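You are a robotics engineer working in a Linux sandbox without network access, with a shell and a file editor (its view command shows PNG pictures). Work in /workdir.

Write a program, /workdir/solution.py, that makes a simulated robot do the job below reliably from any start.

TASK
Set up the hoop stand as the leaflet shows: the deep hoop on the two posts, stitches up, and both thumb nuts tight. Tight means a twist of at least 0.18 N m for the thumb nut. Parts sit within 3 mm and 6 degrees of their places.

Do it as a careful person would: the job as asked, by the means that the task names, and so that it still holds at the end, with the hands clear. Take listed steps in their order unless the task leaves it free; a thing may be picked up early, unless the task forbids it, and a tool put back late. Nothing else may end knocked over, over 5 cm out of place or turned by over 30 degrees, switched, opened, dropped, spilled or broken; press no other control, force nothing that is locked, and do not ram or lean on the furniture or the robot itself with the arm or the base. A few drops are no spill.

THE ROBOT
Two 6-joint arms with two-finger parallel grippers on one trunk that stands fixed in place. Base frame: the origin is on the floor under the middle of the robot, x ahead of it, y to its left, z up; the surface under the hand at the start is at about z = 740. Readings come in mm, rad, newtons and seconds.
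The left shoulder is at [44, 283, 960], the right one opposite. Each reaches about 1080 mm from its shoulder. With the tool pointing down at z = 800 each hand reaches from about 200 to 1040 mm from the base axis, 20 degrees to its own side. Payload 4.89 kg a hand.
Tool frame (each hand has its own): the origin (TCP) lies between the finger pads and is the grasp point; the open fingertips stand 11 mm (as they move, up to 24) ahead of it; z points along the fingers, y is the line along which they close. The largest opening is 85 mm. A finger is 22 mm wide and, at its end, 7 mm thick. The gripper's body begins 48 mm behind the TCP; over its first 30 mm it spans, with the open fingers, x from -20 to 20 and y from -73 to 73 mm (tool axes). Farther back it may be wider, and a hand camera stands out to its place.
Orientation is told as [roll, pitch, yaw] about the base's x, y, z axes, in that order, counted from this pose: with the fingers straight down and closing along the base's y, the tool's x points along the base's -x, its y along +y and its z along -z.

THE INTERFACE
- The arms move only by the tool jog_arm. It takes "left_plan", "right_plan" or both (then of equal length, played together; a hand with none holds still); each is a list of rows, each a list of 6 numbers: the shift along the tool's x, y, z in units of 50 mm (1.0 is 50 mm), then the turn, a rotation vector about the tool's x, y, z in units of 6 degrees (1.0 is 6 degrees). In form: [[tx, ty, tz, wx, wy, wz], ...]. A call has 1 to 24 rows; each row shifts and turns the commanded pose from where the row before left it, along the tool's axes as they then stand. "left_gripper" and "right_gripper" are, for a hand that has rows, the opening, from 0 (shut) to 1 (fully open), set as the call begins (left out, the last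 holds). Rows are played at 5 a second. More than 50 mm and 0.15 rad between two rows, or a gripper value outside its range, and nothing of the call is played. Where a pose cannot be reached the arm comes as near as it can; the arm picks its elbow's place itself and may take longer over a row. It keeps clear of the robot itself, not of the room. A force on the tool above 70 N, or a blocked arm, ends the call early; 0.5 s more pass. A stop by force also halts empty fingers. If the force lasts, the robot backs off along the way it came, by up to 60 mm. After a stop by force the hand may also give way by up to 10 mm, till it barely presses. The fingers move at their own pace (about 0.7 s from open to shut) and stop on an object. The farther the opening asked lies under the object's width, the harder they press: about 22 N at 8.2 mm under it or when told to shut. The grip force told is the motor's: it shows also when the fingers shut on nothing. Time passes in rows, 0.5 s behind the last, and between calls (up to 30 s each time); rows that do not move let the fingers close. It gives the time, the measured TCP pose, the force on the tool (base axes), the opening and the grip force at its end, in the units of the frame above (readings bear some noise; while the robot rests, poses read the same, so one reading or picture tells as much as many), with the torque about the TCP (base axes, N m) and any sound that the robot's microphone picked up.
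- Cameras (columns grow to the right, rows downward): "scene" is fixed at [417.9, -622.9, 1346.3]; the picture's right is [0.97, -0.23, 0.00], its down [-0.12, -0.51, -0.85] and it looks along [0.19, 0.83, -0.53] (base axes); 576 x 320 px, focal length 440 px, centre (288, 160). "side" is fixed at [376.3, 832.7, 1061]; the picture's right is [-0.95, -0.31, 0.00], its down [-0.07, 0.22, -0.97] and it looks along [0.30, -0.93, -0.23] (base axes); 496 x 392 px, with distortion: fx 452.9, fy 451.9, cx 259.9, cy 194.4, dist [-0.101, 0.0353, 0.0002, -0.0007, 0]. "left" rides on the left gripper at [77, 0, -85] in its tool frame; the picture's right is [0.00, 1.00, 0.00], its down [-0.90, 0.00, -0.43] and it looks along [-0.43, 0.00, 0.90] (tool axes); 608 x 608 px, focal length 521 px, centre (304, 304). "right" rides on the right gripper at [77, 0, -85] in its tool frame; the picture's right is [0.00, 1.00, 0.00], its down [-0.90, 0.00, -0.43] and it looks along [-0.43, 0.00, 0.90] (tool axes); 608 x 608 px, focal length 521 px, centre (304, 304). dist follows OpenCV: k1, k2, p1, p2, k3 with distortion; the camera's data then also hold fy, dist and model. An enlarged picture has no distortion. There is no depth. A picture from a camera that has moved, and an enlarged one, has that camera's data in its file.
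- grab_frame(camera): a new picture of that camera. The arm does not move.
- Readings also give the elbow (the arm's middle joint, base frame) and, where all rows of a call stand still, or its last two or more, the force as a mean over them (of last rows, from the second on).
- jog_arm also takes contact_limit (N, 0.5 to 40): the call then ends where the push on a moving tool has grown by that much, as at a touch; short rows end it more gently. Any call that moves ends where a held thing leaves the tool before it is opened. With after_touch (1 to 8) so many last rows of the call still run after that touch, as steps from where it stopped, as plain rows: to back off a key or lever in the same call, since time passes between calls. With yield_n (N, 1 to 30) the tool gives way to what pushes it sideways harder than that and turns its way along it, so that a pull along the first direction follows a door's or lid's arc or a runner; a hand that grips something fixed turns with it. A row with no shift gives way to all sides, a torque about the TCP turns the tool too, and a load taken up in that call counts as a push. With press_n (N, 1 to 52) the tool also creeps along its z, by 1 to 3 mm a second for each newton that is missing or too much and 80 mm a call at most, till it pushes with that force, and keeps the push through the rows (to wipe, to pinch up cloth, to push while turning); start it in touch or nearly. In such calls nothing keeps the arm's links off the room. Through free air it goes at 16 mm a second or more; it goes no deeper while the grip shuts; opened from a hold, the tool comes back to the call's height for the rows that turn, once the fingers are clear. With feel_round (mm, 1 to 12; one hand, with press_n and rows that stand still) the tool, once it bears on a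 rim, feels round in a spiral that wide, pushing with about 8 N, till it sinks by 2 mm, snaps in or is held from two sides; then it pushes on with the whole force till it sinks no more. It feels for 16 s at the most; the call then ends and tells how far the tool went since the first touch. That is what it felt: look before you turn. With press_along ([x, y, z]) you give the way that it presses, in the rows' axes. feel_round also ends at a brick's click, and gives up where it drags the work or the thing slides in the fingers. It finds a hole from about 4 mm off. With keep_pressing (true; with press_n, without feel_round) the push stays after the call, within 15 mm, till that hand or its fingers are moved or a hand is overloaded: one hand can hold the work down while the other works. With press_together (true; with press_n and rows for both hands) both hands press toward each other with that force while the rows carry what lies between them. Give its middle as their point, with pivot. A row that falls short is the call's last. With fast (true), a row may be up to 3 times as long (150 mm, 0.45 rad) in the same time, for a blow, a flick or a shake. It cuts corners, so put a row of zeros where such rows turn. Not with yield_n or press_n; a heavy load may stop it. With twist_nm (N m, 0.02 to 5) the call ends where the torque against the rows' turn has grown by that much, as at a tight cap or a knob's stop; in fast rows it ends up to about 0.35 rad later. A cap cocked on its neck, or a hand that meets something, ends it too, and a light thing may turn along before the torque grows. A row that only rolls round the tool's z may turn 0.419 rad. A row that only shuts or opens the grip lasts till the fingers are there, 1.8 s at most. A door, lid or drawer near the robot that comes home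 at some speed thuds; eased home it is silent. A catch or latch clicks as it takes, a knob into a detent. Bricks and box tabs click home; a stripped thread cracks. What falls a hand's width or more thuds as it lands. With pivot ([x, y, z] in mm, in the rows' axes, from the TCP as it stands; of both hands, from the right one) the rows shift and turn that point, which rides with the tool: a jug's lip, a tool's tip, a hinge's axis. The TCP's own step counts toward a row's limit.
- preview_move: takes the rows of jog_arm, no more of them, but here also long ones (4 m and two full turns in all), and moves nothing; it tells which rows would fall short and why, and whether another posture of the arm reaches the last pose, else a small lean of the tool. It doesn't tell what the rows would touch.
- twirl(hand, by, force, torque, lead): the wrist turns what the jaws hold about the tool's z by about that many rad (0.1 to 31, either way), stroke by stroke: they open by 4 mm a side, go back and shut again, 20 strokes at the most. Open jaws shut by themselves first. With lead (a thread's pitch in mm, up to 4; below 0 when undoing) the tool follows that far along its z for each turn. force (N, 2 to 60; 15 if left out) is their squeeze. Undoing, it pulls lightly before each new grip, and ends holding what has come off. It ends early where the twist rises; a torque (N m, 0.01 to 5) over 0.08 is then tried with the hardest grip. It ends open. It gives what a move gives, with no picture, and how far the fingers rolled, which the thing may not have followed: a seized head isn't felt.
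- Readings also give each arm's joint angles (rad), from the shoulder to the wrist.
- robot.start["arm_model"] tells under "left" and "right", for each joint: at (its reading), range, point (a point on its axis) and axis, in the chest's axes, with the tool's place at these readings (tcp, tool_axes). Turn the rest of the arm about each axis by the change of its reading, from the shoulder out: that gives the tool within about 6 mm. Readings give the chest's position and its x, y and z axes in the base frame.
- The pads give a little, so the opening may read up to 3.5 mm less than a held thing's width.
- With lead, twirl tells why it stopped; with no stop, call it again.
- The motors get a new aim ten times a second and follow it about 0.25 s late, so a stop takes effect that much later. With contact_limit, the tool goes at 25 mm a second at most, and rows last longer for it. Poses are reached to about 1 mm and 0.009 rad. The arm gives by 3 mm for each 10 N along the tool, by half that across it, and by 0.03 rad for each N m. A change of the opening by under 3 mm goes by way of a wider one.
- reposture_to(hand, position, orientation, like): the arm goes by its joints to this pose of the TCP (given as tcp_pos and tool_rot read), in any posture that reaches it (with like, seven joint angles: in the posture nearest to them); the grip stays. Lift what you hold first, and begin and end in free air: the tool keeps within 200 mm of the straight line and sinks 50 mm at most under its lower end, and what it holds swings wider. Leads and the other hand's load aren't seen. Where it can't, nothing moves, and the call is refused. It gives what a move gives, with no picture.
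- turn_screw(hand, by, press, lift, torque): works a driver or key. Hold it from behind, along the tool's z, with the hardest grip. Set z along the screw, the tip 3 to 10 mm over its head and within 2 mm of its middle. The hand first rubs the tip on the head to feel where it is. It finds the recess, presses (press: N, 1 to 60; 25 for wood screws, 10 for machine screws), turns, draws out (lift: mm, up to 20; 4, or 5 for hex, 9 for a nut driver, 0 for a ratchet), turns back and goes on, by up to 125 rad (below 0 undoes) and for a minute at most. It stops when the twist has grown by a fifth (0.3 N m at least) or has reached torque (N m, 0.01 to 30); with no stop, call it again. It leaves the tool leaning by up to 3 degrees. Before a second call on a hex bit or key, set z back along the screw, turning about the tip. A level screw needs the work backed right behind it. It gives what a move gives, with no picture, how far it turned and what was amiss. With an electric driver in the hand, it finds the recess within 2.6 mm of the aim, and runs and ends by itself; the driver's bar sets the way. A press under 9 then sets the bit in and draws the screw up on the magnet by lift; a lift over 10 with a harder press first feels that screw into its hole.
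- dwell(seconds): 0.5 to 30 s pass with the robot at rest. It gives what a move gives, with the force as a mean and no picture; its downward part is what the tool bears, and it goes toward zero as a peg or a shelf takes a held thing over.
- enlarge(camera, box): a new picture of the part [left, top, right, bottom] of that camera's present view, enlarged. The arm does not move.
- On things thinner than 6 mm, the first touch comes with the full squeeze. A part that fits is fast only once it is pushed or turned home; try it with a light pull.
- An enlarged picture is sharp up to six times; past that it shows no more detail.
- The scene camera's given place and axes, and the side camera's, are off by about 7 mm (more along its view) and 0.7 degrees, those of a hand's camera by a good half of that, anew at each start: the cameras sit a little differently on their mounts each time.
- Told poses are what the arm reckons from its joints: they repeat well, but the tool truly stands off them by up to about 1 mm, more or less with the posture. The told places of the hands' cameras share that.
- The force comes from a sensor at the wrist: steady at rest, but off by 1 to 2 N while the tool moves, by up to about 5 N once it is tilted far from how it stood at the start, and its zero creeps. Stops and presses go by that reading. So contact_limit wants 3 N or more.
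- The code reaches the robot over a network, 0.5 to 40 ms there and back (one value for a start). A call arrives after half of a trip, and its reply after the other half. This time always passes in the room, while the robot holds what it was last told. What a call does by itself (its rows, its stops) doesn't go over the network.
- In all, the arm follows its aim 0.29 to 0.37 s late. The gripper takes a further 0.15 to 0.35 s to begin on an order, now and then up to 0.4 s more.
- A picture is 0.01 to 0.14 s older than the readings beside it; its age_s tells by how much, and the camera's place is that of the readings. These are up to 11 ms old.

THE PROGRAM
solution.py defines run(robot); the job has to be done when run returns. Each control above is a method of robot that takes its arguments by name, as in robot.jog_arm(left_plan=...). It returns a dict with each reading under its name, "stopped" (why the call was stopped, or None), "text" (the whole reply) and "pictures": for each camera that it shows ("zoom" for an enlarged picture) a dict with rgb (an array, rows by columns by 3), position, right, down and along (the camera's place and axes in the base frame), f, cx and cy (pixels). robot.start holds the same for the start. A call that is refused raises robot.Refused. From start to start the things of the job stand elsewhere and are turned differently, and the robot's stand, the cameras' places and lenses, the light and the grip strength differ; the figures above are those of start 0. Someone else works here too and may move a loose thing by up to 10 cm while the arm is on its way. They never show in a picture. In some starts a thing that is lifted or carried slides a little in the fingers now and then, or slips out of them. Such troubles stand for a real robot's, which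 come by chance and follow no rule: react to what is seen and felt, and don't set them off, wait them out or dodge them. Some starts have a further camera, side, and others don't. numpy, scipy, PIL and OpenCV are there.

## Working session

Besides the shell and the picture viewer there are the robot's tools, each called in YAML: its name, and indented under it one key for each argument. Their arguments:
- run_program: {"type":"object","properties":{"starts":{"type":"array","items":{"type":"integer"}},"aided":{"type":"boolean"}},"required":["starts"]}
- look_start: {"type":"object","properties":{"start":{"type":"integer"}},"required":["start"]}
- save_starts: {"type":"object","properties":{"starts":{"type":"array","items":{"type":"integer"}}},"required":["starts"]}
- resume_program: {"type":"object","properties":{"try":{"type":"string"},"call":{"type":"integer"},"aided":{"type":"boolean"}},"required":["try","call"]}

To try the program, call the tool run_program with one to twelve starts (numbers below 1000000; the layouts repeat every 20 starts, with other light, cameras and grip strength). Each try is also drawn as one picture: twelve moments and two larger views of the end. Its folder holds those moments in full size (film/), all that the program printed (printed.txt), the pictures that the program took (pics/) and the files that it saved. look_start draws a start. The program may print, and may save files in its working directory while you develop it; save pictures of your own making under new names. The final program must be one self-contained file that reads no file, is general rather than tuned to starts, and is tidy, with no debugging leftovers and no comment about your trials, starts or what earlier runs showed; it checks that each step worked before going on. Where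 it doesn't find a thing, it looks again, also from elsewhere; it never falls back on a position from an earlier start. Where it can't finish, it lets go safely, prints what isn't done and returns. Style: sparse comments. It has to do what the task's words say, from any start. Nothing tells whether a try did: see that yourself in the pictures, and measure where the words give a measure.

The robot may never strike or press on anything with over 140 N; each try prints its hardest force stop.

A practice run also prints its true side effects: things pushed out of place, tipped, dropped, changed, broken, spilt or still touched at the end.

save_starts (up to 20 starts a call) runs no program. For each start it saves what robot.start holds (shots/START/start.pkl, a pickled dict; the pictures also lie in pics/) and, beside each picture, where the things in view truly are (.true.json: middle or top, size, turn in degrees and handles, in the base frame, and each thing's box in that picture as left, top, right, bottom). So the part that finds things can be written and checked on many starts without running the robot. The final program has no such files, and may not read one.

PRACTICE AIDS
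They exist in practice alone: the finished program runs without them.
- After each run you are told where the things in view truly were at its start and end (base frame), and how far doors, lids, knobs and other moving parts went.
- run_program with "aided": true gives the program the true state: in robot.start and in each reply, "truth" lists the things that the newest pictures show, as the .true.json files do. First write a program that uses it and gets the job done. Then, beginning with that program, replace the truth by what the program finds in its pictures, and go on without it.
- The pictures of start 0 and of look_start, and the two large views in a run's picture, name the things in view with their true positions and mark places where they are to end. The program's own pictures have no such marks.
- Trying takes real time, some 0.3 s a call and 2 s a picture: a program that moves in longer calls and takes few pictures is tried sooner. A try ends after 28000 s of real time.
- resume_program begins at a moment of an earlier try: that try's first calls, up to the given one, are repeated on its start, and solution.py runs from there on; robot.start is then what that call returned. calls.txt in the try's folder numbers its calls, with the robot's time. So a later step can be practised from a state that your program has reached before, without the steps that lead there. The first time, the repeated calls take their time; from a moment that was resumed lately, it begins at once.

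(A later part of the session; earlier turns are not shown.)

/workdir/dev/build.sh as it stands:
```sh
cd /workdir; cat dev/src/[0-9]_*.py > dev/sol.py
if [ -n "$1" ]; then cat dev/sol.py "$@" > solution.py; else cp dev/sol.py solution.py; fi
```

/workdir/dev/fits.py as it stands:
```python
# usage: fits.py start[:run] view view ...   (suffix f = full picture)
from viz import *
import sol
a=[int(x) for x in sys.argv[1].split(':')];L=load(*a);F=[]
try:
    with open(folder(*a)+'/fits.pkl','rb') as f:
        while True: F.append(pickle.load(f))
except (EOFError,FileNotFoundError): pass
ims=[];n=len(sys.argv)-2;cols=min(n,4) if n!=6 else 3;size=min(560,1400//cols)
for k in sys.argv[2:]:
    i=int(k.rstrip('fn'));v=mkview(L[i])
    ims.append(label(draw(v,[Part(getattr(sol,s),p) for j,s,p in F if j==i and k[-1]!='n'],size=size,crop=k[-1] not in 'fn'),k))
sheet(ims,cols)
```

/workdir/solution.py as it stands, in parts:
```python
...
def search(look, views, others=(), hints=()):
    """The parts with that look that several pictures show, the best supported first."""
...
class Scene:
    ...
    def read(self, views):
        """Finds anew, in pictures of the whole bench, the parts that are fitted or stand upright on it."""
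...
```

run_program:
  starts: [137,138,139,140,141,142,143,144]
  aided: true

```text
start 137: the program ran to its end; ended at 1956 s after 725 calls; force stops 0; side effects: none; picture: runs/033_start137/film.png
truly, at the start (base frame, mm): hoop stand base middle [787.0, -60.0, 755.0], turned -102.0 degrees; square post middle [575.0, 18.0, 803.0], turned -90.0 degrees; square post middle [575.0, -38.0, 803.0], turned -90.0 degrees; deep embroidery hoop middle [583.0, 151.0, 748.0], turned -3.0 degrees; thumb nut middle [664.0, -21.0, 747.0], turned 110.0 degrees; thumb nut middle [660.0, -158.0, 747.0], turned -130.0 degrees; notched arm middle [690.0, -269.0, 750.0], turned -180.0 degrees; notched arm middle [690.0, -327.0, 750.0], turned 180.0 degrees; bearing ring middle [565.0, -410.0, 745.0], turned -90.0 degrees; bearing ring middle [565.0, -480.0, 745.0], turned -90.0 degrees; swift foot middle [735.0, -495.0, 789.0], turned -90.0 degrees; red tape gun middle [714.0, 352.0, 769.0], turned 10.0 degrees; swift knob middle [565.0, -553.0, 752.0], turned -90.0 degrees
truly, at the end (base frame, mm): hoop stand base middle [787.0, -60.0, 755.0], turned -102.0 degrees; square post middle [805.0, 26.0, 813.0], turned -102.0 degrees; square post middle [769.0, -146.0, 813.0], turned 76.0 degrees; deep embroidery hoop middle [792.0, -62.0, 863.0], turned -101.0 degrees; thumb nut middle [769.0, -146.0, 883.0], turned 121.0 degrees; thumb nut middle [622.0, -296.0, 753.0], turned -63.0 degrees; swift peg middle [585.0, -675.0, 786.0], turned -90.0 degrees; swift knob middle [565.0, -553.0, 752.0], turned -90.0 degrees; brown carton back bottom flap middle [586.0, 560.0, 751.0], turned to 0.0 degrees (shut 90.0, open 0.0); swift peg middle [635.0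, -675.0, 786.0], turned -90.0 degrees; bearing ring middle [565.0, -480.0, 745.0], turned -90.0 degrees; brown carton front bottom flap middle [586.0, 700.0, 742.0], turned to 0.0 degrees (shut 90.0, open 0.0); brown carton right bottom flap middle [590.0, 530.0, 744.0], turned to -0.0 degrees (shut 90.0, open 0.0); brown carton left bottom flap middle [590.0, 730.0, 748.0], turned to 0.0 degrees (shut 90.0, open 0.0); bearing ring middle [565.0, -410.0, 745.0], turned -90.0 degrees; swift peg middle [685.0, -675.0, 786.0], turned -90.0 degrees
truly, parts that move: brown carton back bottom flap turns from 90 (shut) to 0 (open) degrees: 0 at the start, 0 to 0 on the way, 0 at the end; brown carton front bottom flap turns from 90 (shut) to 0 (open) degrees: 0 at the start, 0 to 0 on the way, 0 at the end; brown carton right bottom flap turns from 90 (shut) to 0 (open) degrees: -0 at the start, -0 to -0 on the way, -0 at the end; brown carton left bottom flap turns from 90 (shut) to 0 (open) degrees: 0 at the start, 0 to 0 on the way, 0 at the end; brown carton right wall turns from 90 (shut) to 0 (open) degrees: 2 at the start, 2 to 2 on the way, 2 at the end; brown carton back wall turns from 90 (shut) to 0 (open) degrees: 178 at the start, 178 to 178 on the way, 178 at the end; brown carton back top flap turns from 90 (shut) to 0 (open) degrees: 0 at the start, 0 to 0 on the way, 0 at the end; brown carton right top flap turns from 90 (shut) to 0 (open) degrees: -0 at the start, -0 to -0 on the way, -0 at the end
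Setback: made to drop it.
Setback: the hoop has slipped.
Setback: made to drop it.
Setback: made to drop it.
Setback: the fingers did not get to the thumb nut.
Setback: the fingers did not get to the thumb nut.
Setback: the fingers did not get to the thumb nut.
Setback: the fingers did not get to the thumb nut.
Setback: the fingers did not get to the thumb nut.
Setback: a thumb nut was not found.
Setback: a thumb nut was not found.
Setback: the fingers did not get to the thumb nut.
Not done: a thumb nut is not in its place.

start 138: the program ran to its end; ended at 697 s after 316 calls; force stops 0; side effects: none; picture: runs/033_start138/film.png
truly, at the start (base frame, mm): hoop stand base middle [645.0, -18.0, 755.0], turned 175.0 degrees; square post middle [475.0, 118.0, 803.0], turned -90.0 degrees; square post middle [475.0, 62.0, 803.0], turned -90.0 degrees; deep embroidery hoop middle [614.0, 272.0, 748.0], turned 0.0 degrees; thumb nut middle [654.0, 126.0, 747.0], turned -139.0 degrees; thumb nut middle [446.0, 268.0, 747.0], turned 121.0 degrees; notched arm middle [590.0, -169.0, 750.0], turned -180.0 degrees; notched arm middle [590.0, -227.0, 750.0], turned 180.0 degrees; bearing ring middle [465.0, -310.0, 745.0], turned -90.0 degrees; red tape gun middle [614.0, 452.0, 769.0], turned 10.0 degrees; bearing ring middle [465.0, -380.0, 745.0], turned -90.0 degrees; hoop stand leaflet middle [884.0, 120.0, 873.0], turned -90.0 degrees; swift foot middle [635.0, -395.0, 789.0], turned -90.0 degrees; swift knob middle [465.0, -453.0, 752.0], turned -90.0 degrees; swift peg middle [535.0, -575.0, 786.0], turned -90.0 degrees; skein swift leaflet middle [884.0, -375.0, 873.0], turned -90.0 degrees
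truly, at the end (base frame, mm): hoop stand base middle [645.0, -18.0, 755.0], turned 175.0 degrees; square post middle [733.0, -25.0, 813.0], turned -7.0 degrees; square post middle [557.0, -10.0, 813.0], turned -98.0 degrees; deep embroidery hoop middle [645.0, -12.0, 863.0], turned -5.0 degrees; thumb nut middle [557.0, -10.0, 883.0], turned 169.0 degrees; thumb nut middle [733.0, -25.0, 883.0], turned -22.0 degrees; swift peg middle [485.0, -575.0, 786.0], turned -90.0 degrees; swift peg middle [535.0, -575.0, 786.0], turned -90.0 degrees; brown carton back bottom flap middle [486.0, 660.0, 751.0], turned to 0.0 degrees (shut 90.0, open 0.0); brown carton right bottom flap middle [490.0, 630.0, 744.0], turned to -0.0 degrees (shut 90.0, open 0.0); swift peg middle [585.0, -575.0, 786.0], turned -90.0 degrees; swift knob middle [465.0, -453.0, 752.0], turned -90.0 degrees; brown carton back wall middle [570.0, 660.0, 751.0], turned to 178.0 degrees (shut 90.0, open 0.0); brown carton front bottom flap middle [486.0, 800.0, 742.0], turned to 0.0 degrees (shut 90.0, open 0.0); brown carton left bottom flap middle [490.0, 830.0, 748.0], turned to 0.0 degrees (shut 90.0, open 0.0); swift peg middle [635.0, -575.0, 786.0], turned -90.0 degrees
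truly, parts that move: brown carton back bottom flap turns from 90 (shut) to 0 (open) degrees: 0 at the start, 0 to 0 on the way, 0 at the end; brown carton right bottom flap turns from 90 (shut) to 0 (open) degrees: -0 at the start, -0 to -0 on the way, -0 at the end; brown carton back wall turns from 90 (shut) to 0 (open) degrees: 178 at the start, 178 to 178 on the way, 178 at the end; brown carton front bottom flap turns from 90 (shut) to 0 (open) degrees: 0 at the start, 0 to 0 on the way, 0 at the end; brown carton left bottom flap turns from 90 (shut) to 0 (open) degrees: 0 at the start, 0 to 0 on the way, 0 at the end; brown carton left wall turns from 90 (shut) to 0 (open) degrees: 2 at the start, 2 to 2 on the way, 2 at the end; brown carton back top flap turns from 90 (shut) to 0 (open) degrees: 0 at the start, 0 to 0 on the way, 0 at the end; brown carton right wall turns from 90 (shut) to 0 (open) degrees: 2 at the start, 2 to 2 on the way, 2 at the end
Setback: the hoop is not where it was.
Setback: made to drop it.
Setback: the hoop had to be slid clear.
The hoop stand is set up.

start 139: the program ran to its end; ended at 1743 s after 620 calls; force stops 0; side effects: none; picture: runs/033_start139/film.png
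truly, at the start (base frame, mm): hoop stand base middle [690.0, -64.0, 755.0], turned -106.0 degrees; square post middle [575.0, 18.0, 803.0], turned -90.0 degrees; square post middle [575.0, -38.0, 803.0], turned -90.0 degrees; deep embroidery hoop middle [719.0, 168.0, 748.0], turned 2.0 degrees; thumb nut middle [538.0, -173.0, 747.0], turned 171.0 degrees; thumb nut middle [816.0, -75.0, 747.0], turned -72.0 degrees; bearing ring middle [565.0, -410.0, 745.0], turned -90.0 degrees; bearing ring middle [565.0, -480.0, 745.0], turned -90.0 degrees; notched arm middle [690.0, -327.0, 750.0], turned 180.0 degrees; notched arm middle [690.0, -269.0, 750.0], turned -180.0 degrees; swift knob middle [565.0, -553.0, 752.0], turned -90.0 degrees; swift foot middle [735.0, -495.0, 789.0], turned -90.0 degrees; swift peg middle [585.0, -675.0, 786.0], turned -90.0 degrees; swift peg middle [635.0, -675.0, 786.0], turned -90.0 degrees; red tape gun middle [714.0, 352.0, 769.0], turned 10.0 degrees
truly, at the end (base frame, mm): hoop stand base middle [690.0, -64.0, 755.0], turned -106.0 degrees; square post middle [667.0, -148.0, 813.0], turned -108.0 degrees; square post middle [714.0, 21.0, 813.0], turned -107.0 degrees; deep embroidery hoop middle [695.0, -66.0, 863.0], turned -106.0 degrees; thumb nut middle [667.0, -148.0, 883.0], turned 108.0 degrees; thumb nut middle [714.0, 21.0, 883.0], turned 1.0 degrees; swift peg middle [585.0, -675.0, 786.0], turned -90.0 degrees; swift knob middle [565.0, -553.0, 752.0], turned -90.0 degrees; brown carton back bottom flap middle [586.0, 560.0, 751.0], turned to 0.0 degrees (shut 90.0, open 0.0); swift peg middle [635.0, -675.0, 786.0], turned -90.0 degrees; bearing ring middle [565.0, -480.0, 745.0], turned -90.0 degrees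; brown carton left bottom flap middle [590.0, 730.0, 748.0], turned to 0.0 degrees (shut 90.0, open 0.0); bearing ring middle [565.0, -410.0, 745.0], turned -90.0 degrees; swift peg middle [685.0, -675.0, 786.0], turned -90.0 degrees
truly, parts that move: brown carton back bottom flap turns from 90 (shut) to 0 (open) degrees: 0 at the start, 0 to 0 on the way, 0 at the end; brown carton left bottom flap turns from 90 (shut) to 0 (open) degrees: 0 at the start, 0 to 0 on the way, 0 at the end; brown carton back top flap turns from 90 (shut) to 0 (open) degrees: 0 at the start, 0 to 0 on the way, 0 at the end; brown carton back wall turns from 90 (shut) to 0 (open) degrees: 178 at the start, 178 to 178 on the way, 178 at the end; brown carton right bottom flap turns from 90 (shut) to 0 (open) degrees: -0 at the start, -0 to -0 on the way, -0 at the end
Setback: made to drop it.
Setback: the post does not sit in the fingers as it should.
Setback: the post had to be slid clear.
Setback: the right hand was stopped in row 9 (right hand): the held thing left the tool; the commanded pose is now the measured one.
Setback: the post had to be slid clear.
Setback: the post had to be slid clear.
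Setback: the post had to be slid clear.
Setback: the post had to be slid clear.
Setback: made to drop it.
The hoop stand is set up.

start 140: the program ran to its end; ended at 742 s after 302 calls; force stops 0; side effects: none; picture: runs/033_start140/film.png
truly, at the start (base frame, mm): hoop stand base middle [733.0, 15.0, 755.0], turned -86.0 degrees; square post middle [575.0, 118.0, 803.0], turned -90.0 degrees; square post middle [575.0, 62.0, 803.0], turned -90.0 degrees; deep embroidery hoop middle [663.0, 237.0, 748.0], turned -10.0 degrees; thumb nut middle [629.0, 21.0, 747.0], turned 81.0 degrees; thumb nut middle [639.0, -47.0, 747.0], turned 84.0 degrees; notched arm middle [690.0, -169.0, 750.0], turned -180.0 degrees; notched arm middle [690.0, -227.0, 750.0], turned -180.0 degrees; bearing ring middle [565.0, -310.0, 745.0], turned -90.0 degrees; bearing ring middle [565.0, -380.0, 745.0], turned -90.0 degrees; swift foot middle [735.0, -395.0, 789.0], turned -90.0 degrees; swift knob middle [565.0, -453.0, 752.0], turned -90.0 degrees; red tape gun middle [714.0, 452.0, 769.0], turned 10.0 degrees
truly, at the end (base frame, mm): hoop stand base middle [733.0, 15.0, 755.0], turned -86.0 degrees; square post middle [740.0, -72.0, 813.0], turned -88.0 degrees; square post middle [726.0, 103.0, 813.0], turned 92.0 degrees; deep embroidery hoop middle [738.0, 16.0, 863.0], turned -86.0 degrees; thumb nut middle [740.0, -72.0, 883.0], turned 17.0 degrees; thumb nut middle [726.0, 103.0, 883.0], turned -65.0 degrees; swift peg middle [585.0, -575.0, 786.0], turned -90.0 degrees; swift peg middle [635.0, -575.0, 786.0], turned -90.0 degrees; swift knob middle [565.0, -453.0, 752.0], turned -90.0 degrees; swift peg middle [685.0, -575.0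, 786.0], turned -90.0 degrees
truly, parts that move: brown carton right wall turns from 90 (shut) to 0 (open) degrees: 2 at the start, 2 to 2 on the way, 2 at the end; brown carton back wall turns from 90 (shut) to 0 (open) degrees: 178 at the start, 178 to 178 on the way, 178 at the end; brown carton back top flap turns from 90 (shut) to 0 (open) degrees: 0 at the start, 0 to 0 on the way, 0 at the end
Setback: made to drop it.
Setback: the hoop is not where it was.
Setback: made to drop it.
The hoop stand is set up.

start 141: the program ran to its end; ended at 491 s after 230 calls; force stops 0; side effects: none; picture: runs/033_start141/film.png
truly, at the start (base frame, mm): hoop stand base middle [551.0, -8.0, 755.0], turned 68.0 degrees; square post middle [425.0, 118.0, 803.0], turned -90.0 degrees; square post middle [425.0, 62.0, 803.0], turned -90.0 degrees; deep embroidery hoop middle [572.0, 263.0, 748.0], turned 4.0 degrees; thumb nut middle [367.0, 87.0, 747.0], turned 108.0 degrees; thumb nut middle [422.0, 190.0, 747.0], turned 24.0 degrees; hoop stand leaflet middle [813.0, 118.0, 873.0], turned -93.0 degrees; red tape gun middle [564.0, 452.0, 769.0], turned 10.0 degrees; notched arm middle [540.0, -227.0, 750.0], turned 180.0 degrees; notched arm middle [540.0, -169.0, 750.0], turned -180.0 degrees; swift foot middle [585.0, -395.0, 789.0], turned -90.0 degrees; skein swift leaflet middle [834.0, -375.0, 873.0], turned -90.0 degrees; bearing ring middle [415.0, -310.0, 745.0], turned -90.0 degrees; bearing ring middle [415.0, -380.0, 745.0], turned -90.0 degrees; swift knob middle [415.0, -453.0, 752.0], turned -90.0 degrees; swift peg middle [585.0, -575.0, 786.0], turned -90.0 degrees
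truly, at the end (base frame, mm): hoop stand base middle [551.0, -8.0, 755.0], turned 68.0 degrees; square post middle [518.0, -89.0, 813.0], turned -114.0 degrees; square post middle [585.0, 74.0, 813.0], turned 65.0 degrees; deep embroidery hoop middle [556.0, -10.0, 863.0], turned -112.0 degrees; thumb nut middle [518.0, -89.0, 883.0], turned 38.0 degrees; thumb nut middle [585.0, 74.0, 883.0], turned -35.0 degrees; swift peg middle [435.0, -575.0, 786.0], turned -90.0 degrees; swift peg middle [485.0, -575.0, 786.0], turned -90.0 degrees; brown carton back bottom flap middle [436.0, 660.0, 751.0], turned to 0.0 degrees (shut 90.0, open 0.0); swift peg middle [535.0, -575.0, 786.0], turned -90.0 degrees; swift knob middle [415.0, -453.0, 752.0], turned -90.0 degrees; brown carton back wall middle [520.0, 660.0, 751.0], turned to 178.0 degrees (shut 90.0, open 0.0); swift peg middle [585.0, -575.0, 786.0], turned -90.0 degrees; brown carton front bottom flap middle [436.0, 800.0, 742.0], turned to 0.0 degrees (shut 90.0, open 0.0); brown carton left bottom flap middle [440.0, 830.0, 748.0], turned to 0.0 degrees (shut 90.0, open 0.0); bearing ring middle [415.0, -380.0, 745.0], turned -90.0 degrees
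truly, parts that move: brown carton back top flap turns from 90 (shut) to 0 (open) degrees: 0 at the start, 0 to 0 on the way, 0 at the end; brown carton back bottom flap turns from 90 (shut) to 0 (open) degrees: 0 at the start, 0 to 0 on the way, 0 at the end; brown carton back wall turns from 90 (shut) to 0 (open) degrees: 178 at the start, 178 to 178 on the way, 178 at the end; brown carton front bottom flap turns from 90 (shut) to 0 (open) degrees: 0 at the start, 0 to 0 on the way, 0 at the end; brown carton left bottom flap turns from 90 (shut) to 0 (open) degrees: 0 at the start, 0 to 0 on the way, 0 at the end; brown carton left wall turns from 90 (shut) to 0 (open) degrees: 2 at the start, 2 to 2 on the way, 2 at the end
Setback: the thumb nut is not where it was.
The hoop stand is set up.

start 142: the program ran to its end; ended at 855 s after 338 calls; force stops 0; side effects: none; picture: runs/033_start142/film.png
truly, at the start (base frame, mm): hoop stand base middle [700.0, 54.0, 755.0], turned 80.0 degrees; square post middle [475.0, 168.0, 803.0], turned -90.0 degrees; square post middle [475.0, 112.0, 803.0], turned -90.0 degrees; deep embroidery hoop middle [571.0, 317.0, 748.0], turned 0.0 degrees; thumb nut middle [547.0, 125.0, 747.0], turned -138.0 degrees; thumb nut middle [604.0, 127.0, 747.0], turned 27.0 degrees; red tape gun middle [614.0, 502.0, 769.0], turned 10.0 degrees; notched arm middle [590.0, -119.0, 750.0], turned -180.0 degrees; notched arm middle [590.0, -177.0, 750.0], turned 180.0 degrees; hoop stand leaflet middle [884.0, 170.0, 873.0], turned -90.0 degrees; bearing ring middle [465.0, -260.0, 745.0], turned -90.0 degrees; swift foot middle [635.0, -345.0, 789.0], turned -90.0 degrees; bearing ring middle [465.0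, -330.0, 745.0], turned -90.0 degrees; brown carton right bottom flap middle [490.0, 680.0, 744.0], turned to -0.0 degrees (shut 90.0, open 0.0)
truly, at the end (base frame, mm): hoop stand base middle [700.0, 54.0, 755.0], turned 80.0 degrees; square post middle [685.0, -33.0, 813.0], turned -102.0 degrees; square post middle [715.0, 141.0, 813.0], turned 79.0 degrees; deep embroidery hoop middle [706.0, 53.0, 863.0], turned -100.0 degrees; thumb nut middle [685.0, -33.0, 883.0], turned 86.0 degrees; thumb nut middle [715.0, 141.0, 883.0], turned -12.0 degrees; swift peg middle [485.0, -525.0, 786.0], turned -90.0 degrees; swift peg middle [535.0, -525.0, 786.0], turned -90.0 degrees; brown carton back bottom flap middle [486.0, 710.0, 751.0], turned to 0.0 degrees (shut 90.0, open 0.0); brown carton right bottom flap middle [490.0, 680.0, 744.0], turned to -0.0 degrees (shut 90.0, open 0.0); swift peg middle [585.0, -525.0, 786.0], turned -90.0 degrees; swift knob middle [465.0, -403.0, 752.0], turned -90.0 degrees; brown carton back wall middle [570.0, 710.0, 751.0], turned to 178.0 degrees (shut 90.0, open 0.0); swift peg middle [635.0, -525.0, 786.0], turned -90.0 degrees; brown carton front bottom flap middle [486.0, 850.0, 742.0], turned to 0.0 degrees (shut 90.0, open 0.0); brown carton left bottom flap middle [490.0, 880.0, 748.0], turned to 0.0 degrees (shut 90.0, open 0.0)
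truly, parts that move: brown carton right bottom flap turns from 90 (shut) to 0 (open) degrees: -0 at the start, -0 to -0 on the way, -0 at the end; brown carton back bottom flap turns from 90 (shut) to 0 (open) degrees: 0 at the start, 0 to 0 on the way, 0 at the end; brown carton back wall turns from 90 (shut) to 0 (open) degrees: 178 at the start, 178 to 178 on the way, 178 at the end; brown carton front bottom flap turns from 90 (shut) to 0 (open) degrees: 0 at the start, 0 to 0 on the way, 0 at the end; brown carton left bottom flap turns from 90 (shut) to 0 (open) degrees: 0 at the start, 0 to 0 on the way, 0 at the end; brown carton back top flap turns from 90 (shut) to 0 (open) degrees: 0 at the start, 0 to 0 on the way, 0 at the end; brown carton right wall turns from 90 (shut) to 0 (open) degrees: 2 at the start, 2 to 2 on the way, 2 at the end; brown carton right top flap turns from 90 (shut) to 0 (open) degrees: -0 at the start, -0 to -0 on the way, -0 at the end
Setback: made to drop it.
Setback: made to drop it.
Setback: the fingers did not get to the thumb nut.
The hoop stand is set up.

start 143: the program ran to its end; ended at 1019 s after 399 calls; force stops 0; side effects: none; picture: runs/033_start143/film.png
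truly, at the start (base frame, mm): hoop stand base middle [622.0, -40.0, 755.0], turned 44.0 degrees; square post middle [475.0, 18.0, 803.0], turned -90.0 degrees; square post middle [475.0, -38.0, 803.0], turned -90.0 degrees; deep embroidery hoop middle [632.0, 167.0, 748.0], turned -3.0 degrees; thumb nut middle [461.0, -151.0, 747.0], turned 8.0 degrees; thumb nut middle [440.0, 133.0, 747.0], turned 75.0 degrees; notched arm middle [590.0, -269.0, 750.0], turned -180.0 degrees; notched arm middle [590.0, -327.0, 750.0], turned 180.0 degrees; bearing ring middle [465.0, -410.0, 745.0], turned -90.0 degrees; red tape gun middle [614.0, 352.0, 769.0], turned 10.0 degrees; hoop stand leaflet middle [852.0, 32.0, 873.0], turned -90.0 degrees; bearing ring middle [465.0, -480.0, 745.0], turned -90.0 degrees; swift foot middle [635.0, -495.0, 789.0], turned -90.0 degrees; swift knob middle [465.0, -553.0, 752.0], turned -90.0 degrees
truly, at the end (base frame, mm): hoop stand base middle [622.0, -40.0, 755.0], turned 44.0 degrees; square post middle [559.0, -102.0, 813.0], turned -138.0 degrees; square post middle [685.0, 22.0, 813.0], turned -136.0 degrees; deep embroidery hoop middle [618.0, -37.0, 863.0], turned 45.0 degrees; thumb nut middle [559.0, -102.0, 883.0], turned -94.0 degrees; thumb nut middle [685.0, 22.0, 883.0], turned -56.0 degrees; swift peg middle [485.0, -675.0, 786.0], turned -90.0 degrees; swift knob middle [465.0, -553.0, 752.0], turned -90.0 degrees; swift peg middle [535.0, -675.0, 786.0], turned -90.0 degrees; brown carton back bottom flap middle [486.0, 560.0, 751.0], turned to 0.0 degrees (shut 90.0, open 0.0); brown carton front bottom flap middle [486.0, 700.0, 742.0], turned to 0.0 degrees (shut 90.0, open 0.0); brown carton right bottom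 flap middle [490.0, 530.0, 744.0], turned to -0.0 degrees (shut 90.0, open 0.0); brown carton left bottom flap middle [490.0, 730.0, 748.0], turned to 0.0 degrees (shut 90.0, open 0.0); bearing ring middle [465.0, -480.0, 745.0], turned -90.0 degrees; swift peg middle [585.0, -675.0, 786.0], turned -90.0 degrees; brown carton back wall middle [570.0, 560.0, 751.0], turned to 178.0 degrees (shut 90.0, open 0.0)
truly, parts that move: brown carton back bottom flap turns from 90 (shut) to 0 (open) degrees: 0 at the start, 0 to 0 on the way, 0 at the end; brown carton front bottom flap turns from 90 (shut) to 0 (open) degrees: 0 at the start, 0 to 0 on the way, 0 at the end; brown carton right bottom flap turns from 90 (shut) to 0 (open) degrees: -0 at the start, -0 to -0 on the way, -0 at the end; brown carton left bottom flap turns from 90 (shut) to 0 (open) degrees: 0 at the start, 0 to 0 on the way, 0 at the end; brown carton back wall turns from 90 (shut) to 0 (open) degrees: 178 at the start, 178 to 178 on the way, 178 at the end; brown carton right wall turns from 90 (shut) to 0 (open) degrees: 2 at the start, 2 to 2 on the way, 2 at the end; brown carton left wall turns from 90 (shut) to 0 (open) degrees: 2 at the start, 2 to 2 on the way, 2 at the end; brown carton back top flap turns from 90 (shut) to 0 (open) degrees: 0 at the start, 0 to 0 on the way, 0 at the end
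Setback: made to drop it.
Setback: the thumb nut did not stay in its place.
Setback: made to drop it.
Setback: made to drop it.
Setback: the fingers missed the thumb nut.
The hoop stand is set up.

start 144: the program ran to its end; ended at 645 s after 286 calls; force stops 0; side effects: none; picture: runs/033_start144/film.png
truly, at the start (base frame, mm): hoop stand base middle [601.0, -12.0, 755.0], turned 49.0 degrees; square post middle [425.0, 118.0, 803.0], turned -90.0 degrees; square post middle [425.0, 62.0, 803.0], turned -90.0 degrees; deep embroidery hoop middle [582.0, 206.0, 748.0], turned 3.0 degrees; thumb nut middle [436.0, -120.0, 747.0], turned 18.0 degrees; thumb nut middle [393.0, -16.0, 747.0], turned -129.0 degrees; swift foot middle [585.0, -395.0, 789.0], turned -90.0 degrees; skein swift leaflet middle [834.0, -375.0, 873.0], turned -90.0 degrees; swift peg middle [585.0, -575.0, 786.0], turned -90.0 degrees; notched arm middle [540.0, -227.0, 750.0], turned -180.0 degrees; swift peg middle [535.0, -575.0, 786.0], turned -90.0 degrees; swift peg middle [485.0, -575.0, 786.0], turned -90.0 degrees; hoop stand leaflet middle [834.0, 120.0, 873.0], turned -90.0 degrees; notched arm middle [540.0, -169.0, 750.0], turned -180.0 degrees; bearing ring middle [415.0, -380.0, 745.0], turned -90.0 degrees; bearing ring middle [415.0, -310.0, 745.0], turned -90.0 degrees
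truly, at the end (base frame, mm): hoop stand base middle [601.0, -13.0, 755.0], turned 49.0 degrees; square post middle [659.0, 54.0, 813.0], turned -133.0 degrees; square post middle [544.0, -79.0, 813.0], turned -133.0 degrees; deep embroidery hoop middle [597.0, -9.0, 863.0], turned 49.0 degrees; thumb nut middle [544.0, -79.0, 883.0], turned -116.0 degrees; thumb nut middle [659.0, 54.0, 883.0], turned 113.0 degrees; swift peg middle [435.0, -575.0, 786.0], turned -90.0 degrees; swift peg middle [485.0, -575.0, 786.0], turned -90.0 degrees; brown carton back bottom flap middle [436.0, 660.0, 751.0], turned to 0.0 degrees (shut 90.0, open 0.0); brown carton right bottom flap middle [440.0, 630.0, 744.0], turned to -0.0 degrees (shut 90.0, open 0.0); swift peg middle [535.0, -575.0, 786.0], turned -90.0 degrees; swift knob middle [415.0, -453.0, 752.0], turned -90.0 degrees; brown carton back wall middle [520.0, 660.0, 751.0], turned to 178.0 degrees (shut 90.0, open 0.0); swift peg middle [585.0, -575.0, 786.0], turned -90.0 degrees; brown carton front bottom flap middle [436.0, 800.0, 742.0], turned to 0.0 degrees (shut 90.0, open 0.0); brown carton left bottom flap middle [440.0, 830.0, 748.0], turned to 0.0 degrees (shut 90.0, open 0.0)
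truly, parts that move: brown carton back bottom flap turns from 90 (shut) to 0 (open) degrees: 0 at the start, 0 to 0 on the way, 0 at the end; brown carton right bottom flap turns from 90 (shut) to 0 (open) degrees: -0 at the start, -0 to -0 on the way, -0 at the end; brown carton back wall turns from 90 (shut) to 0 (open) degrees: 178 at the start, 178 to 178 on the way, 178 at the end; brown carton front bottom flap turns from 90 (shut) to 0 (open) degrees: 0 at the start, 0 to 0 on the way, 0 at the end; brown carton left bottom flap turns from 90 (shut) to 0 (open) degrees: 0 at the start, 0 to 0 on the way, 0 at the end; brown carton back top flap turns from 90 (shut) to 0 (open) degrees: 0 at the start, 0 to 0 on the way, 0 at the end; brown carton left wall turns from 90 (shut) to 0 (open) degrees: 2 at the start, 2 to 2 on the way, 2 at the end
Setback: made to drop it.
Setback: made to drop it.
The hoop stand is set up.
```

```bash
cd /workdir; grep -n -B8 "did not get to" runs/033_start137/log.txt | cut -c1-330 | head -90; grep -n -B6 "did not get to" runs/033_start142/log.txt | cut -c1-330
```

```text
404-> take  thumb nut t[628.4, -293.7, 753.4] r[0.47, -1.571, 0.0] [4 from 11.133]
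405-  #298 jog_arm r 17 {'right_gripper': 0.47} t 760.1 [620.7, -297.4, 919.3] [0.005, -0.005, 0.469] F [-0.3, 0.2, -0.3] T [-0.03, -0.06, -0.01] w 40.7 0.0  
406-  view 94 right
407-  #300 jog_arm r 1 {} t 761.2 [620.7, -297.3, 919.2] [0.005, -0.005, 0.469] F [-0.4, -0.2, -0.2] T [0.02, -0.06, -0.01] w 40.7 0.0  
408-  #301 jog_arm r 23 {'contact_limit': 4.0} t 766.5 [621.2, -297.0, 808.9] [0.005, -0.005, 0.469] F [-0.4, -0.3, -0.2] T [0.03, -0.07, 0.0] w 40.7 0.0  
409-  view 95 right
410-  #303 jog_arm r 1 {} t 767.5 [621.2, -297.1, 809.1] [0.005, -0.005, 0.469] F [-0.5, -0.3, 0.3] T [0.03, -0.08, 0.0] w 40.7 0.1  
411-  #304 jog_arm r 8 {'contact_limit': 4.0} t 769.5 [621.3, -297.2, 782.9] [0.003, -0.004, 0.468] F [0.0, 0.1, 0.3] T [-0.03, -0.01, -0.01] w 40.7 0.1 STOP stopped in row 8 (right hand): the force on the tool changed by as much as was asked; the commanded pose now lies on the row's line, as far along as the tool got {'stopped 
412:!! take the fingers did not get to the thumb nut 
--
453-  #335 jog_arm r 24 {'right_gripper': 0.47} t 870.7 [621.2, -323.4, 952.5] [-0.002, 0.035, -1.515] F [0.0, -0.5, 0.3] T [0.07, -0.02, -0.01] w 40.0 0.0  
454-  #336 jog_arm r 15 {'right_gripper': 0.47} t 874.4 [620.8, -296.2, 920.1] [-0.002, -0.003, -2.611] F [-0.4, -0.4, 0.8] T [0.05, -0.07, 0.0] w 40.0 0.0  
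455-  view 109 right
456-  #338 jog_arm r 1 {} t 875.4 [621.0, -297.6, 919.8] [-0.002, -0.003, -2.611] F [-0.7, -0.4, 0.4] T [0.04, -0.11, 0.0] w 40.0 0.1  
457-  #339 jog_arm r 23 {'contact_limit': 4.0} t 880.7 [620.1, -297.0, 809.5] [-0.002, -0.003, -2.611] F [-0.8, -0.4, 0.9] T [0.05, -0.12, -0.01] w 40.0 0.1  
458-  view 110 right
459-  #341 jog_arm r 1 {} t 881.7 [620.2, -297.1, 809.6] [-0.002, -0.003, -2.611] F [-0.8, -0.3, 0.7] T [0.03, -0.13, 0.0] w 40.0 0.0  
460-  #342 jog_arm r 9 {'contact_limit': 4.0} t 883.9 [619.7, -297.9, 782.8] [-0.002, -0.003, -2.611] F [0.3, 0.5, 0.9] T [-0.06, 0.0, 0.0] w 40.0 0.0 STOP stopped in row 8 (right hand): the force on the tool changed by as much as was asked; the commanded pose now lies on the row's line, as far along as the tool got {'stopped in
461:!! take the fingers did not get to the thumb nut 
--
503-> take  thumb nut t[628.3, -293.8, 753.4] r[0.473, -1.571, 0.0] [4 from 17.141]
504-  #375 jog_arm r 5 {'right_gripper': 0.47} t 989.8 [621.0, -297.8, 919.7] [0.0, -0.002, 0.469] F [-0.3, -0.2, 0.8] T [0.04, -0.06, -0.01] w 40.5 0.0  
505-  view 124 right
506-  #377 jog_arm r 1 {} t 990.9 [621.1, -297.8, 919.9] [0.0, -0.002, 0.469] F [-0.8, -0.4, 0.8] T [0.06, -0.12, 0.0] w 40.5 0.2  
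507-  #378 jog_arm r 23 {'contact_limit': 4.0} t 996.2 [621.1, -297.0, 809.2] [0.0, -0.002, 0.469] F [-0.6, -0.1, 0.8] T [0.0, -0.09, 0.0] w 40.5 0.0  
508-  view 125 right
509-  #380 jog_arm r 1 {} t 997.2 [621.1, -297.0, 809.4] [0.0, -0.002, 0.469] F [-0.6, -0.2, 0.8] T [0.02, -0.08, -0.01] w 40.5 0.2  
510-  #381 jog_arm r 8 {'contact_limit': 4.0} t 999.2 [621.2, -297.2, 782.7] [0.0, -0.002, 0.469] F [-1.1, 0.0, 1.3] T [0.06, -0.16, 0.0] w 40.5 0.0 STOP stopped in row 8 (right hand): the force on the tool changed by as much as was asked; the commanded pose now lies on the row's line, as far along as the tool got {'stopped in r
511:!! take the fingers did not get to the thumb nut 
--
564-  #422 jog_arm r 24 {'right_gripper': 0.47} t 1125.8 [621.5, -326.4, 956.2] [0.0, 0.032, -1.471] F [0.1, -0.5, -0.2] T [0.07, -0.02, 0.0] w 40.5 0.0  
565-  #423 jog_arm r 16 {'right_gripper': 0.47} t 1129.7 [621.2, -298.0, 920.0] [0.002, -0.002, -2.663] F [-0.2, -0.9, 0.6] T [0.12, -0.05, 0.0] w 40.5 0.0  
566-  view 144 right
567-  #425 jog_arm r 1 {} t 1130.8 [621.2, -298.0, 920.0] [0.002, -0.002, -2.662] F [-0.2, -0.7, 0.7] T [0.11, -0.05, 0.01] w 40.5 0.0  
568-  #426 jog_arm r 23 {'contact_limit': 4.0} t 1136.1 [620.9, -297.8, 809.2] [0.002, -0.002, -2.662] F [-0.1, -0.3, 0.5] T [0.04, -0.04, 0.0] w 40.5 0.1  
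569-  view 145 right
570-  #428 jog_arm r 1 {} t 1137.1 [620.9, -297.7, 809.3] [0.002, -0.002, -2.662] F [-0.5, -0.5, 0.6] T [0.07, -0.08, 0.0] w 40.5 0.1  
571-  #429 jog_arm r 8 {'contact_limit': 4.0} t 1139.2 [620.4, -297.4, 782.9] [0.002, -0.002, -2.662] F [-0.6, -0.5, 0.2] T [0.08, -0.14, -0.01] w 40.5 0.1 STOP stopped in row 8 (right hand): the force on the tool changed by as much as was asked; the commanded pose now lies on the row's line, as far along as the tool got {'stopp
572:!! take the fingers did not get to the thumb nut 
--
626-> take  thumb nut t[628.2, -293.7, 753.4] r[0.469, -1.571, 0.0] [4 from 22.958]
627-  #472 jog_arm r 5 {'right_gripper': 0.47} t 1273.9 [619.7, -298.2, 921.3] [-0.005, 0.003, 0.471] F [-1.2, -0.6, 0.6] T [0.08, -0.21, 0.0] w 39.6 0.0  
628-  view 164 right
629-  #474 jog_arm r 1 {} t 1275.0 [619.7, -298.1, 920.6] [-0.005, 0.002, 0.471] F [-0.6, -0.5, 0.4] T [0.08, -0.1, 0.0] w 39.6 0.1  
630-  #475 jog_arm r 23 {'contact_limit': 4.0} t 1280.3 [619.8, -298.6, 810.3] [-0.003, 0.003, 0.471] F [-0.7, -0.4, 0.4] T [0.07, -0.12, 0.0] w 39.6 0.1  
631-  view 165 right
632-  #477 jog_arm r 1 {} t 1281.3 [620.4, -297.6, 810.1] [-0.005, 0.002, 0.471] F [-0.5, -0.1, 0.1] T [0.02, -0.1, -0.02] w 39.6 0.1  
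633-  #478 jog_arm r 8 {'contact_limit': 4.0} t 1283.4 [620.4, -297.9, 783.0] [-0.003, 0.002, 0.471] F [-0.6, -0.5, 1.1] T [0.07, -0.1, -0.02] w 39.6 0.3 STOP stopped in row 8 (right hand): the force on the tool changed by as much as was asked; the commanded pose now lies on the row's line, as far along as the tool got {'stopped
634:!! take the fingers did not get to the thumb nut 
--
916-  #715 jog_arm r 24 {'right_gripper': 0.47} t 1932.0 [611.7, -321.7, 972.0] [0.084, 0.04, -1.407] F [-0.3, -0.6, 0.6] T [0.09, -0.06, 0.02] w 40.5 0.1  
917-  #716 jog_arm r 17 {'right_gripper': 0.47} t 1936.1 [609.1, -278.4, 919.7] [0.136, 0.007, -2.663] F [-0.2, -0.9, 0.1] T [0.13, -0.02, 0.01] w 40.5 0.0  
918-  view 274 right
919-  #718 jog_arm r 1 {} t 1937.2 [609.0, -278.4, 919.9] [0.136, 0.007, -2.663] F [-0.3, -0.8, -0.2] T [0.13, -0.05, 0.01] w 40.5 0.2  
920-  #719 jog_arm r 23 {'contact_limit': 4.0} t 1942.5 [617.1, -291.2, 808.8] [0.136, 0.007, -2.663] F [-0.3, -1.0, -0.1] T [0.15, -0.05, 0.03] w 40.5 0.1  
921-  view 275 right
922-  #721 jog_arm r 1 {} t 1943.5 [617.1, -291.2, 808.9] [0.136, 0.007, -2.663] F [-0.3, -1.0, -0.1] T [0.14, -0.05, 0.03] w 40.5 0.0  
923-  #722 jog_arm r 8 {'contact_limit': 4.0} t 1945.4 [618.7, -294.6, 785.8] [0.135, 0.007, -2.663] F [-0.3, -0.1, 0.3] T [0.01, -0.05, 0.02] w 40.5 0.0 STOP stopped in row 7 (right hand): the force on the tool changed by as much as was asked; the commanded pose now lies on the row's line, as far along as the tool got {'stopped
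924:!! take the fingers did not get to the thumb nut 
333-> take  thumb nut t[646.8, 165.4, 753.9] r[3.142, 0.0, 0.0] [4 from 42.587]
334-  #243 jog_arm r 24 {'right_gripper': 0.47} t 587.9 [434.4, 171.5, 986.9] [0.002, 0.499, 1.646] F [0.4, 0.5, 0.4] T [-0.02, 0.03, -0.04] w 40.3 0.0  
335-  #244 jog_arm r 20 {'right_gripper': 0.47} t 591.4 [426.8, 215.3, 929.5] [0.004, 0.867, 2.684] F [1.1, 0.0, 0.3] T [0.03, 0.15, -0.06] w 40.3 0.1  {'right hand out of reach, approached as far as the arm can': 'row 14 (row 14: the arm would meet the other arm; short by 3.0 mm and 0.052 rad)'}
336-  view 73 right
337-  #246 jog_arm r 8 {} t 592.9 [426.1, 216.3, 929.4] [0.006, 0.867, 2.684] F [0.8, 0.1, 0.2] T [0.02, 0.12, -0.05] w 40.3 0.1  {'right hand out of reach, approached as far as the arm can': 'row 3 (row 3: the arm would meet the other arm; short by 3.0 mm and 0.035 rad)'}
338-  #247 jog_arm r 24 {'contact_limit': 4.0} t 593.8 [427.5, 215.9, 928.5] [0.004, 0.867, 2.684] F [0.7, 0.7, 0.1] T [-0.03, 0.1, -0.08] w 40.3 0.0  {'right hand out of reach, approached as far as the arm can': 'row 1 (row 1: the arm would meet the other arm; short by 3.0 mm and 0.0 rad)'}
339:!! take the fingers did not get to the thumb nut 
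```

```bash
cd /workdir/dev; export OMP_NUM_THREADS=1; python3 fits.py 137:033 94f 95f 110f 275f; ls -la v.png
```

```text
-rw-r--r-- 1 agent agent 657571 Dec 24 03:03 v.png
```

View /workdir/dev/v.png

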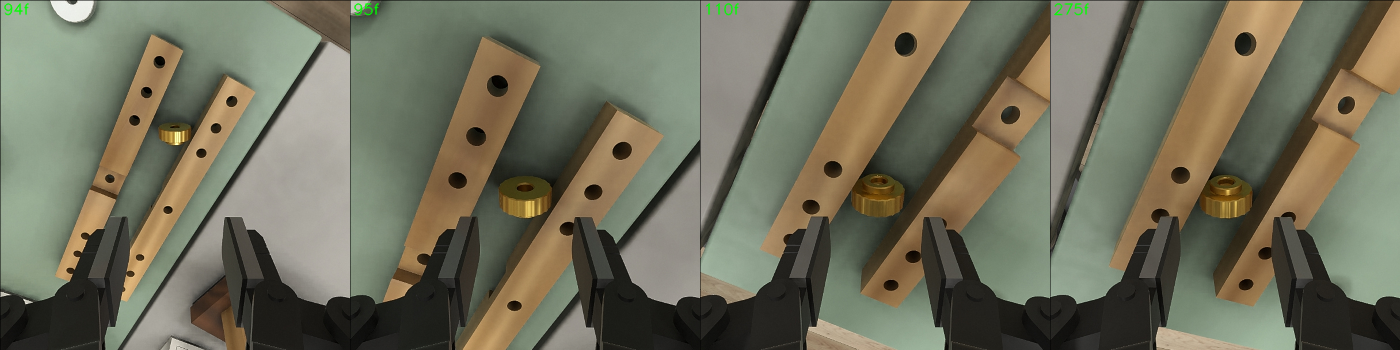

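```bash
cd /workdir; sh dev/build.sh; python3 - <<'EOF'
import ast,re,collections
s=open('solution.py').read(); t=ast.parse(s)
words=collections.Counter(re.findall(r'[A-Za-z_][A-Za-z_0-9]*',re.sub(r'""".*?"""|#.*?\n','',s,flags=re.S)))
names=set()
for n in ast.walk(t):
    if isinstance(n,(ast.FunctionDef,ast.ClassDef)): names.add(n.name)
    elif isinstance(n,ast.Name) and isinstance(n.ctx,ast.Store): names.add(n.id)
    elif isinstance(n,ast.Attribute) and isinstance(n.ctx,ast.Store): names.add(n.attr)
    elif isinstance(n,ast.arg): names.add(n.arg)
    elif isinstance(n,(ast.Import,ast.ImportFrom)):
        for a in n.names: names.add(a.asname or a.name)
print('once:',[n for n in names if words[n]<2])
# unused locals / args per function
for f in ast.walk(t):
    if isinstance(f,ast.FunctionDef):
        st={n.id for n in ast.walk(f) if isinstance(n,ast.Name) and isinstance(n.ctx,ast.Store)}|{a.arg for a in f.args.args}
        ld={n.id for n in ast.walk(f) if isinstance(n,ast.Name) and isinstance(n.ctx,ast.Load)}
        u=st-ld-{'_','self'}
        if u: print(f.name,u)
print(max(map(len,s.splitlines())), len(s.splitlines()))
print([l for l in s.splitlines() if re.search(r'truth|open\(|pickle|\bstart \d|trial',l)])
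EOF
grep -n "#" solution.py | cut -c1-170; sed -n 1,75p solution.py
```

```text
once: ['__post_init__']
119 1667
['        trial = part.at(turned(part.pose, turn, centre))', '            points, tangents, _ = view.edges(trial, others)', '            best, best_score = trial.at(shifted(trial.pose, offsets[scores.argmax()])), scores.max() / count']
37:# ---------------------------------------------------------------- poses
120:# ---------------------------------------------------------------- shapes
336:# ---------------------------------------------------------------- pictures
476:# ---------------------------------------------------------------- fitting shapes to pictures
603:# ---------------------------------------------------------------- searching the bench
780:# ---------------------------------------------------------------- the hands
965:# ---------------------------------------------------------------- the parts
1106:        # The bench's edge runs a little before the rack, and the leaflet leans back from a line behind the parts.
1217:# ---------------------------------------------------------------- planning
1240:        # The clutter's shape is known only roughly, so just the gripper's body has to keep out of it.
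1255:                costs.append(np.inf)  # The wrist needs room to start the thread.
1357:# ---------------------------------------------------------------- the job
1359:# Each stance is the place looked at (from the middle of the work), and the tool's yaw and pitch.
1555:            with contextlib.suppress(Setback):  # Little is to be seen of a post that has gone in.
1624:                # Nuts that the hoop would overhang are moved out first.
1651:            except (Setback, ValueError) as setback:  # A fit to a picture that shows nothing can fail numerically.
"""Assembles the hoop stand: posts into the base, hoop onto the studs, thumb nuts tight.

Lengths are in mm, angles in rad; poses are 4x4 matrices in the base frame.
"""
import collections
import contextlib
import dataclasses
import functools
import itertools

import cv2
import numpy as np
from scipy import ndimage
from scipy.optimize import least_squares
from scipy.spatial.transform import Rotation

BENCH = 740.0
BASE_HEIGHT = 30.0
SPAN = 88.0
TENON, POST_BODY, STUD_TIP = 20.0, 85.0, 107.0
TAB, CLOTH = 14.0, 16.0
NUT_HEIGHT, NUT_RADIUS, PITCH = 14.0, 13.5, 1.25
OPEN = 85.0
CLEAR = 920.0
HOVER = 26.0
STEEP = 1.36
CREDIBLE, PLAUSIBLE = 0.58, 0.42
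TWISTS = (0.28, 0.25, 0.22)
PATIENCE = 20
EX, EY, EZ = np.eye(3)


class Setback(Exception):
    """A step did not work out; it may be tried again after a fresh look."""


# ---------------------------------------------------------------- poses

def pose_of(place=(0, 0, 0), turn=(0, 0, 0)):
    pose = np.eye(4)
    pose[:3, :3] = Rotation.from_rotvec(np.array(turn, float)).as_matrix()
    pose[:3, 3] = place
    return pose


def flat(x, y, z, yaw=0.0):
    return pose_of((x, y, z), EZ * yaw)


def tool_pose(place, yaw, pitch=0.0, roll=0.0):
    pose = pose_of(place)
    pose[:3, :3] = Rotation.from_euler('xyz', [roll, pitch, yaw]).as_matrix() @ np.diag([-1.0, 1.0, -1.0])
    return pose


def apply(pose, points):
    return np.asarray(points, float) @ pose[:3, :3].T + pose[:3, 3]


def inverse(pose):
    return np.linalg.inv(pose)


def shifted(pose, offset):
    return pose_of(offset) @ pose


def backed_off(pose, height=CLEAR):
    """The tool pose drawn back along its axis to that height, if it is lower."""
    return pose @ pose_of(EZ * max(height - pose[2, 3], 0) / pose[2, 2])


def lean(pose):
    return np.arccos(np.clip(-pose[2, 2], -1, 1))
```

```bash
cd /workdir; sed -i 's/\btrial\b/guess/g' dev/src/2_vision.py; grep -n "guess" dev/src/*.py; sh dev/build.sh; python3 -c "import solution"; md5sum solution.py
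```

```text
dev/src/2_vision.py:150:        guess = part.at(turned(part.pose, turn, centre))
dev/src/2_vision.py:153:            points, tangents, _ = view.edges(guess, others)
dev/src/2_vision.py:158:            best, best_score = guess.at(shifted(guess.pose, offsets[scores.argmax()])), scores.max() / count
dev/src/3_search.py:33:    def guesses(self, view):
dev/src/3_search.py:83:        guesses = [Part(look.shape, guess @ rest) for guess in look.guesses(view) for rest in look.rests]
dev/src/3_search.py:84:        for guess in (*guesses, *hints):
dev/src/3_search.py:85:            part = on_bench(guess, [view], 7 + look.size / 10, others)
ed9e5b6cb3ac96d64059e181f884d88f  solution.py
```

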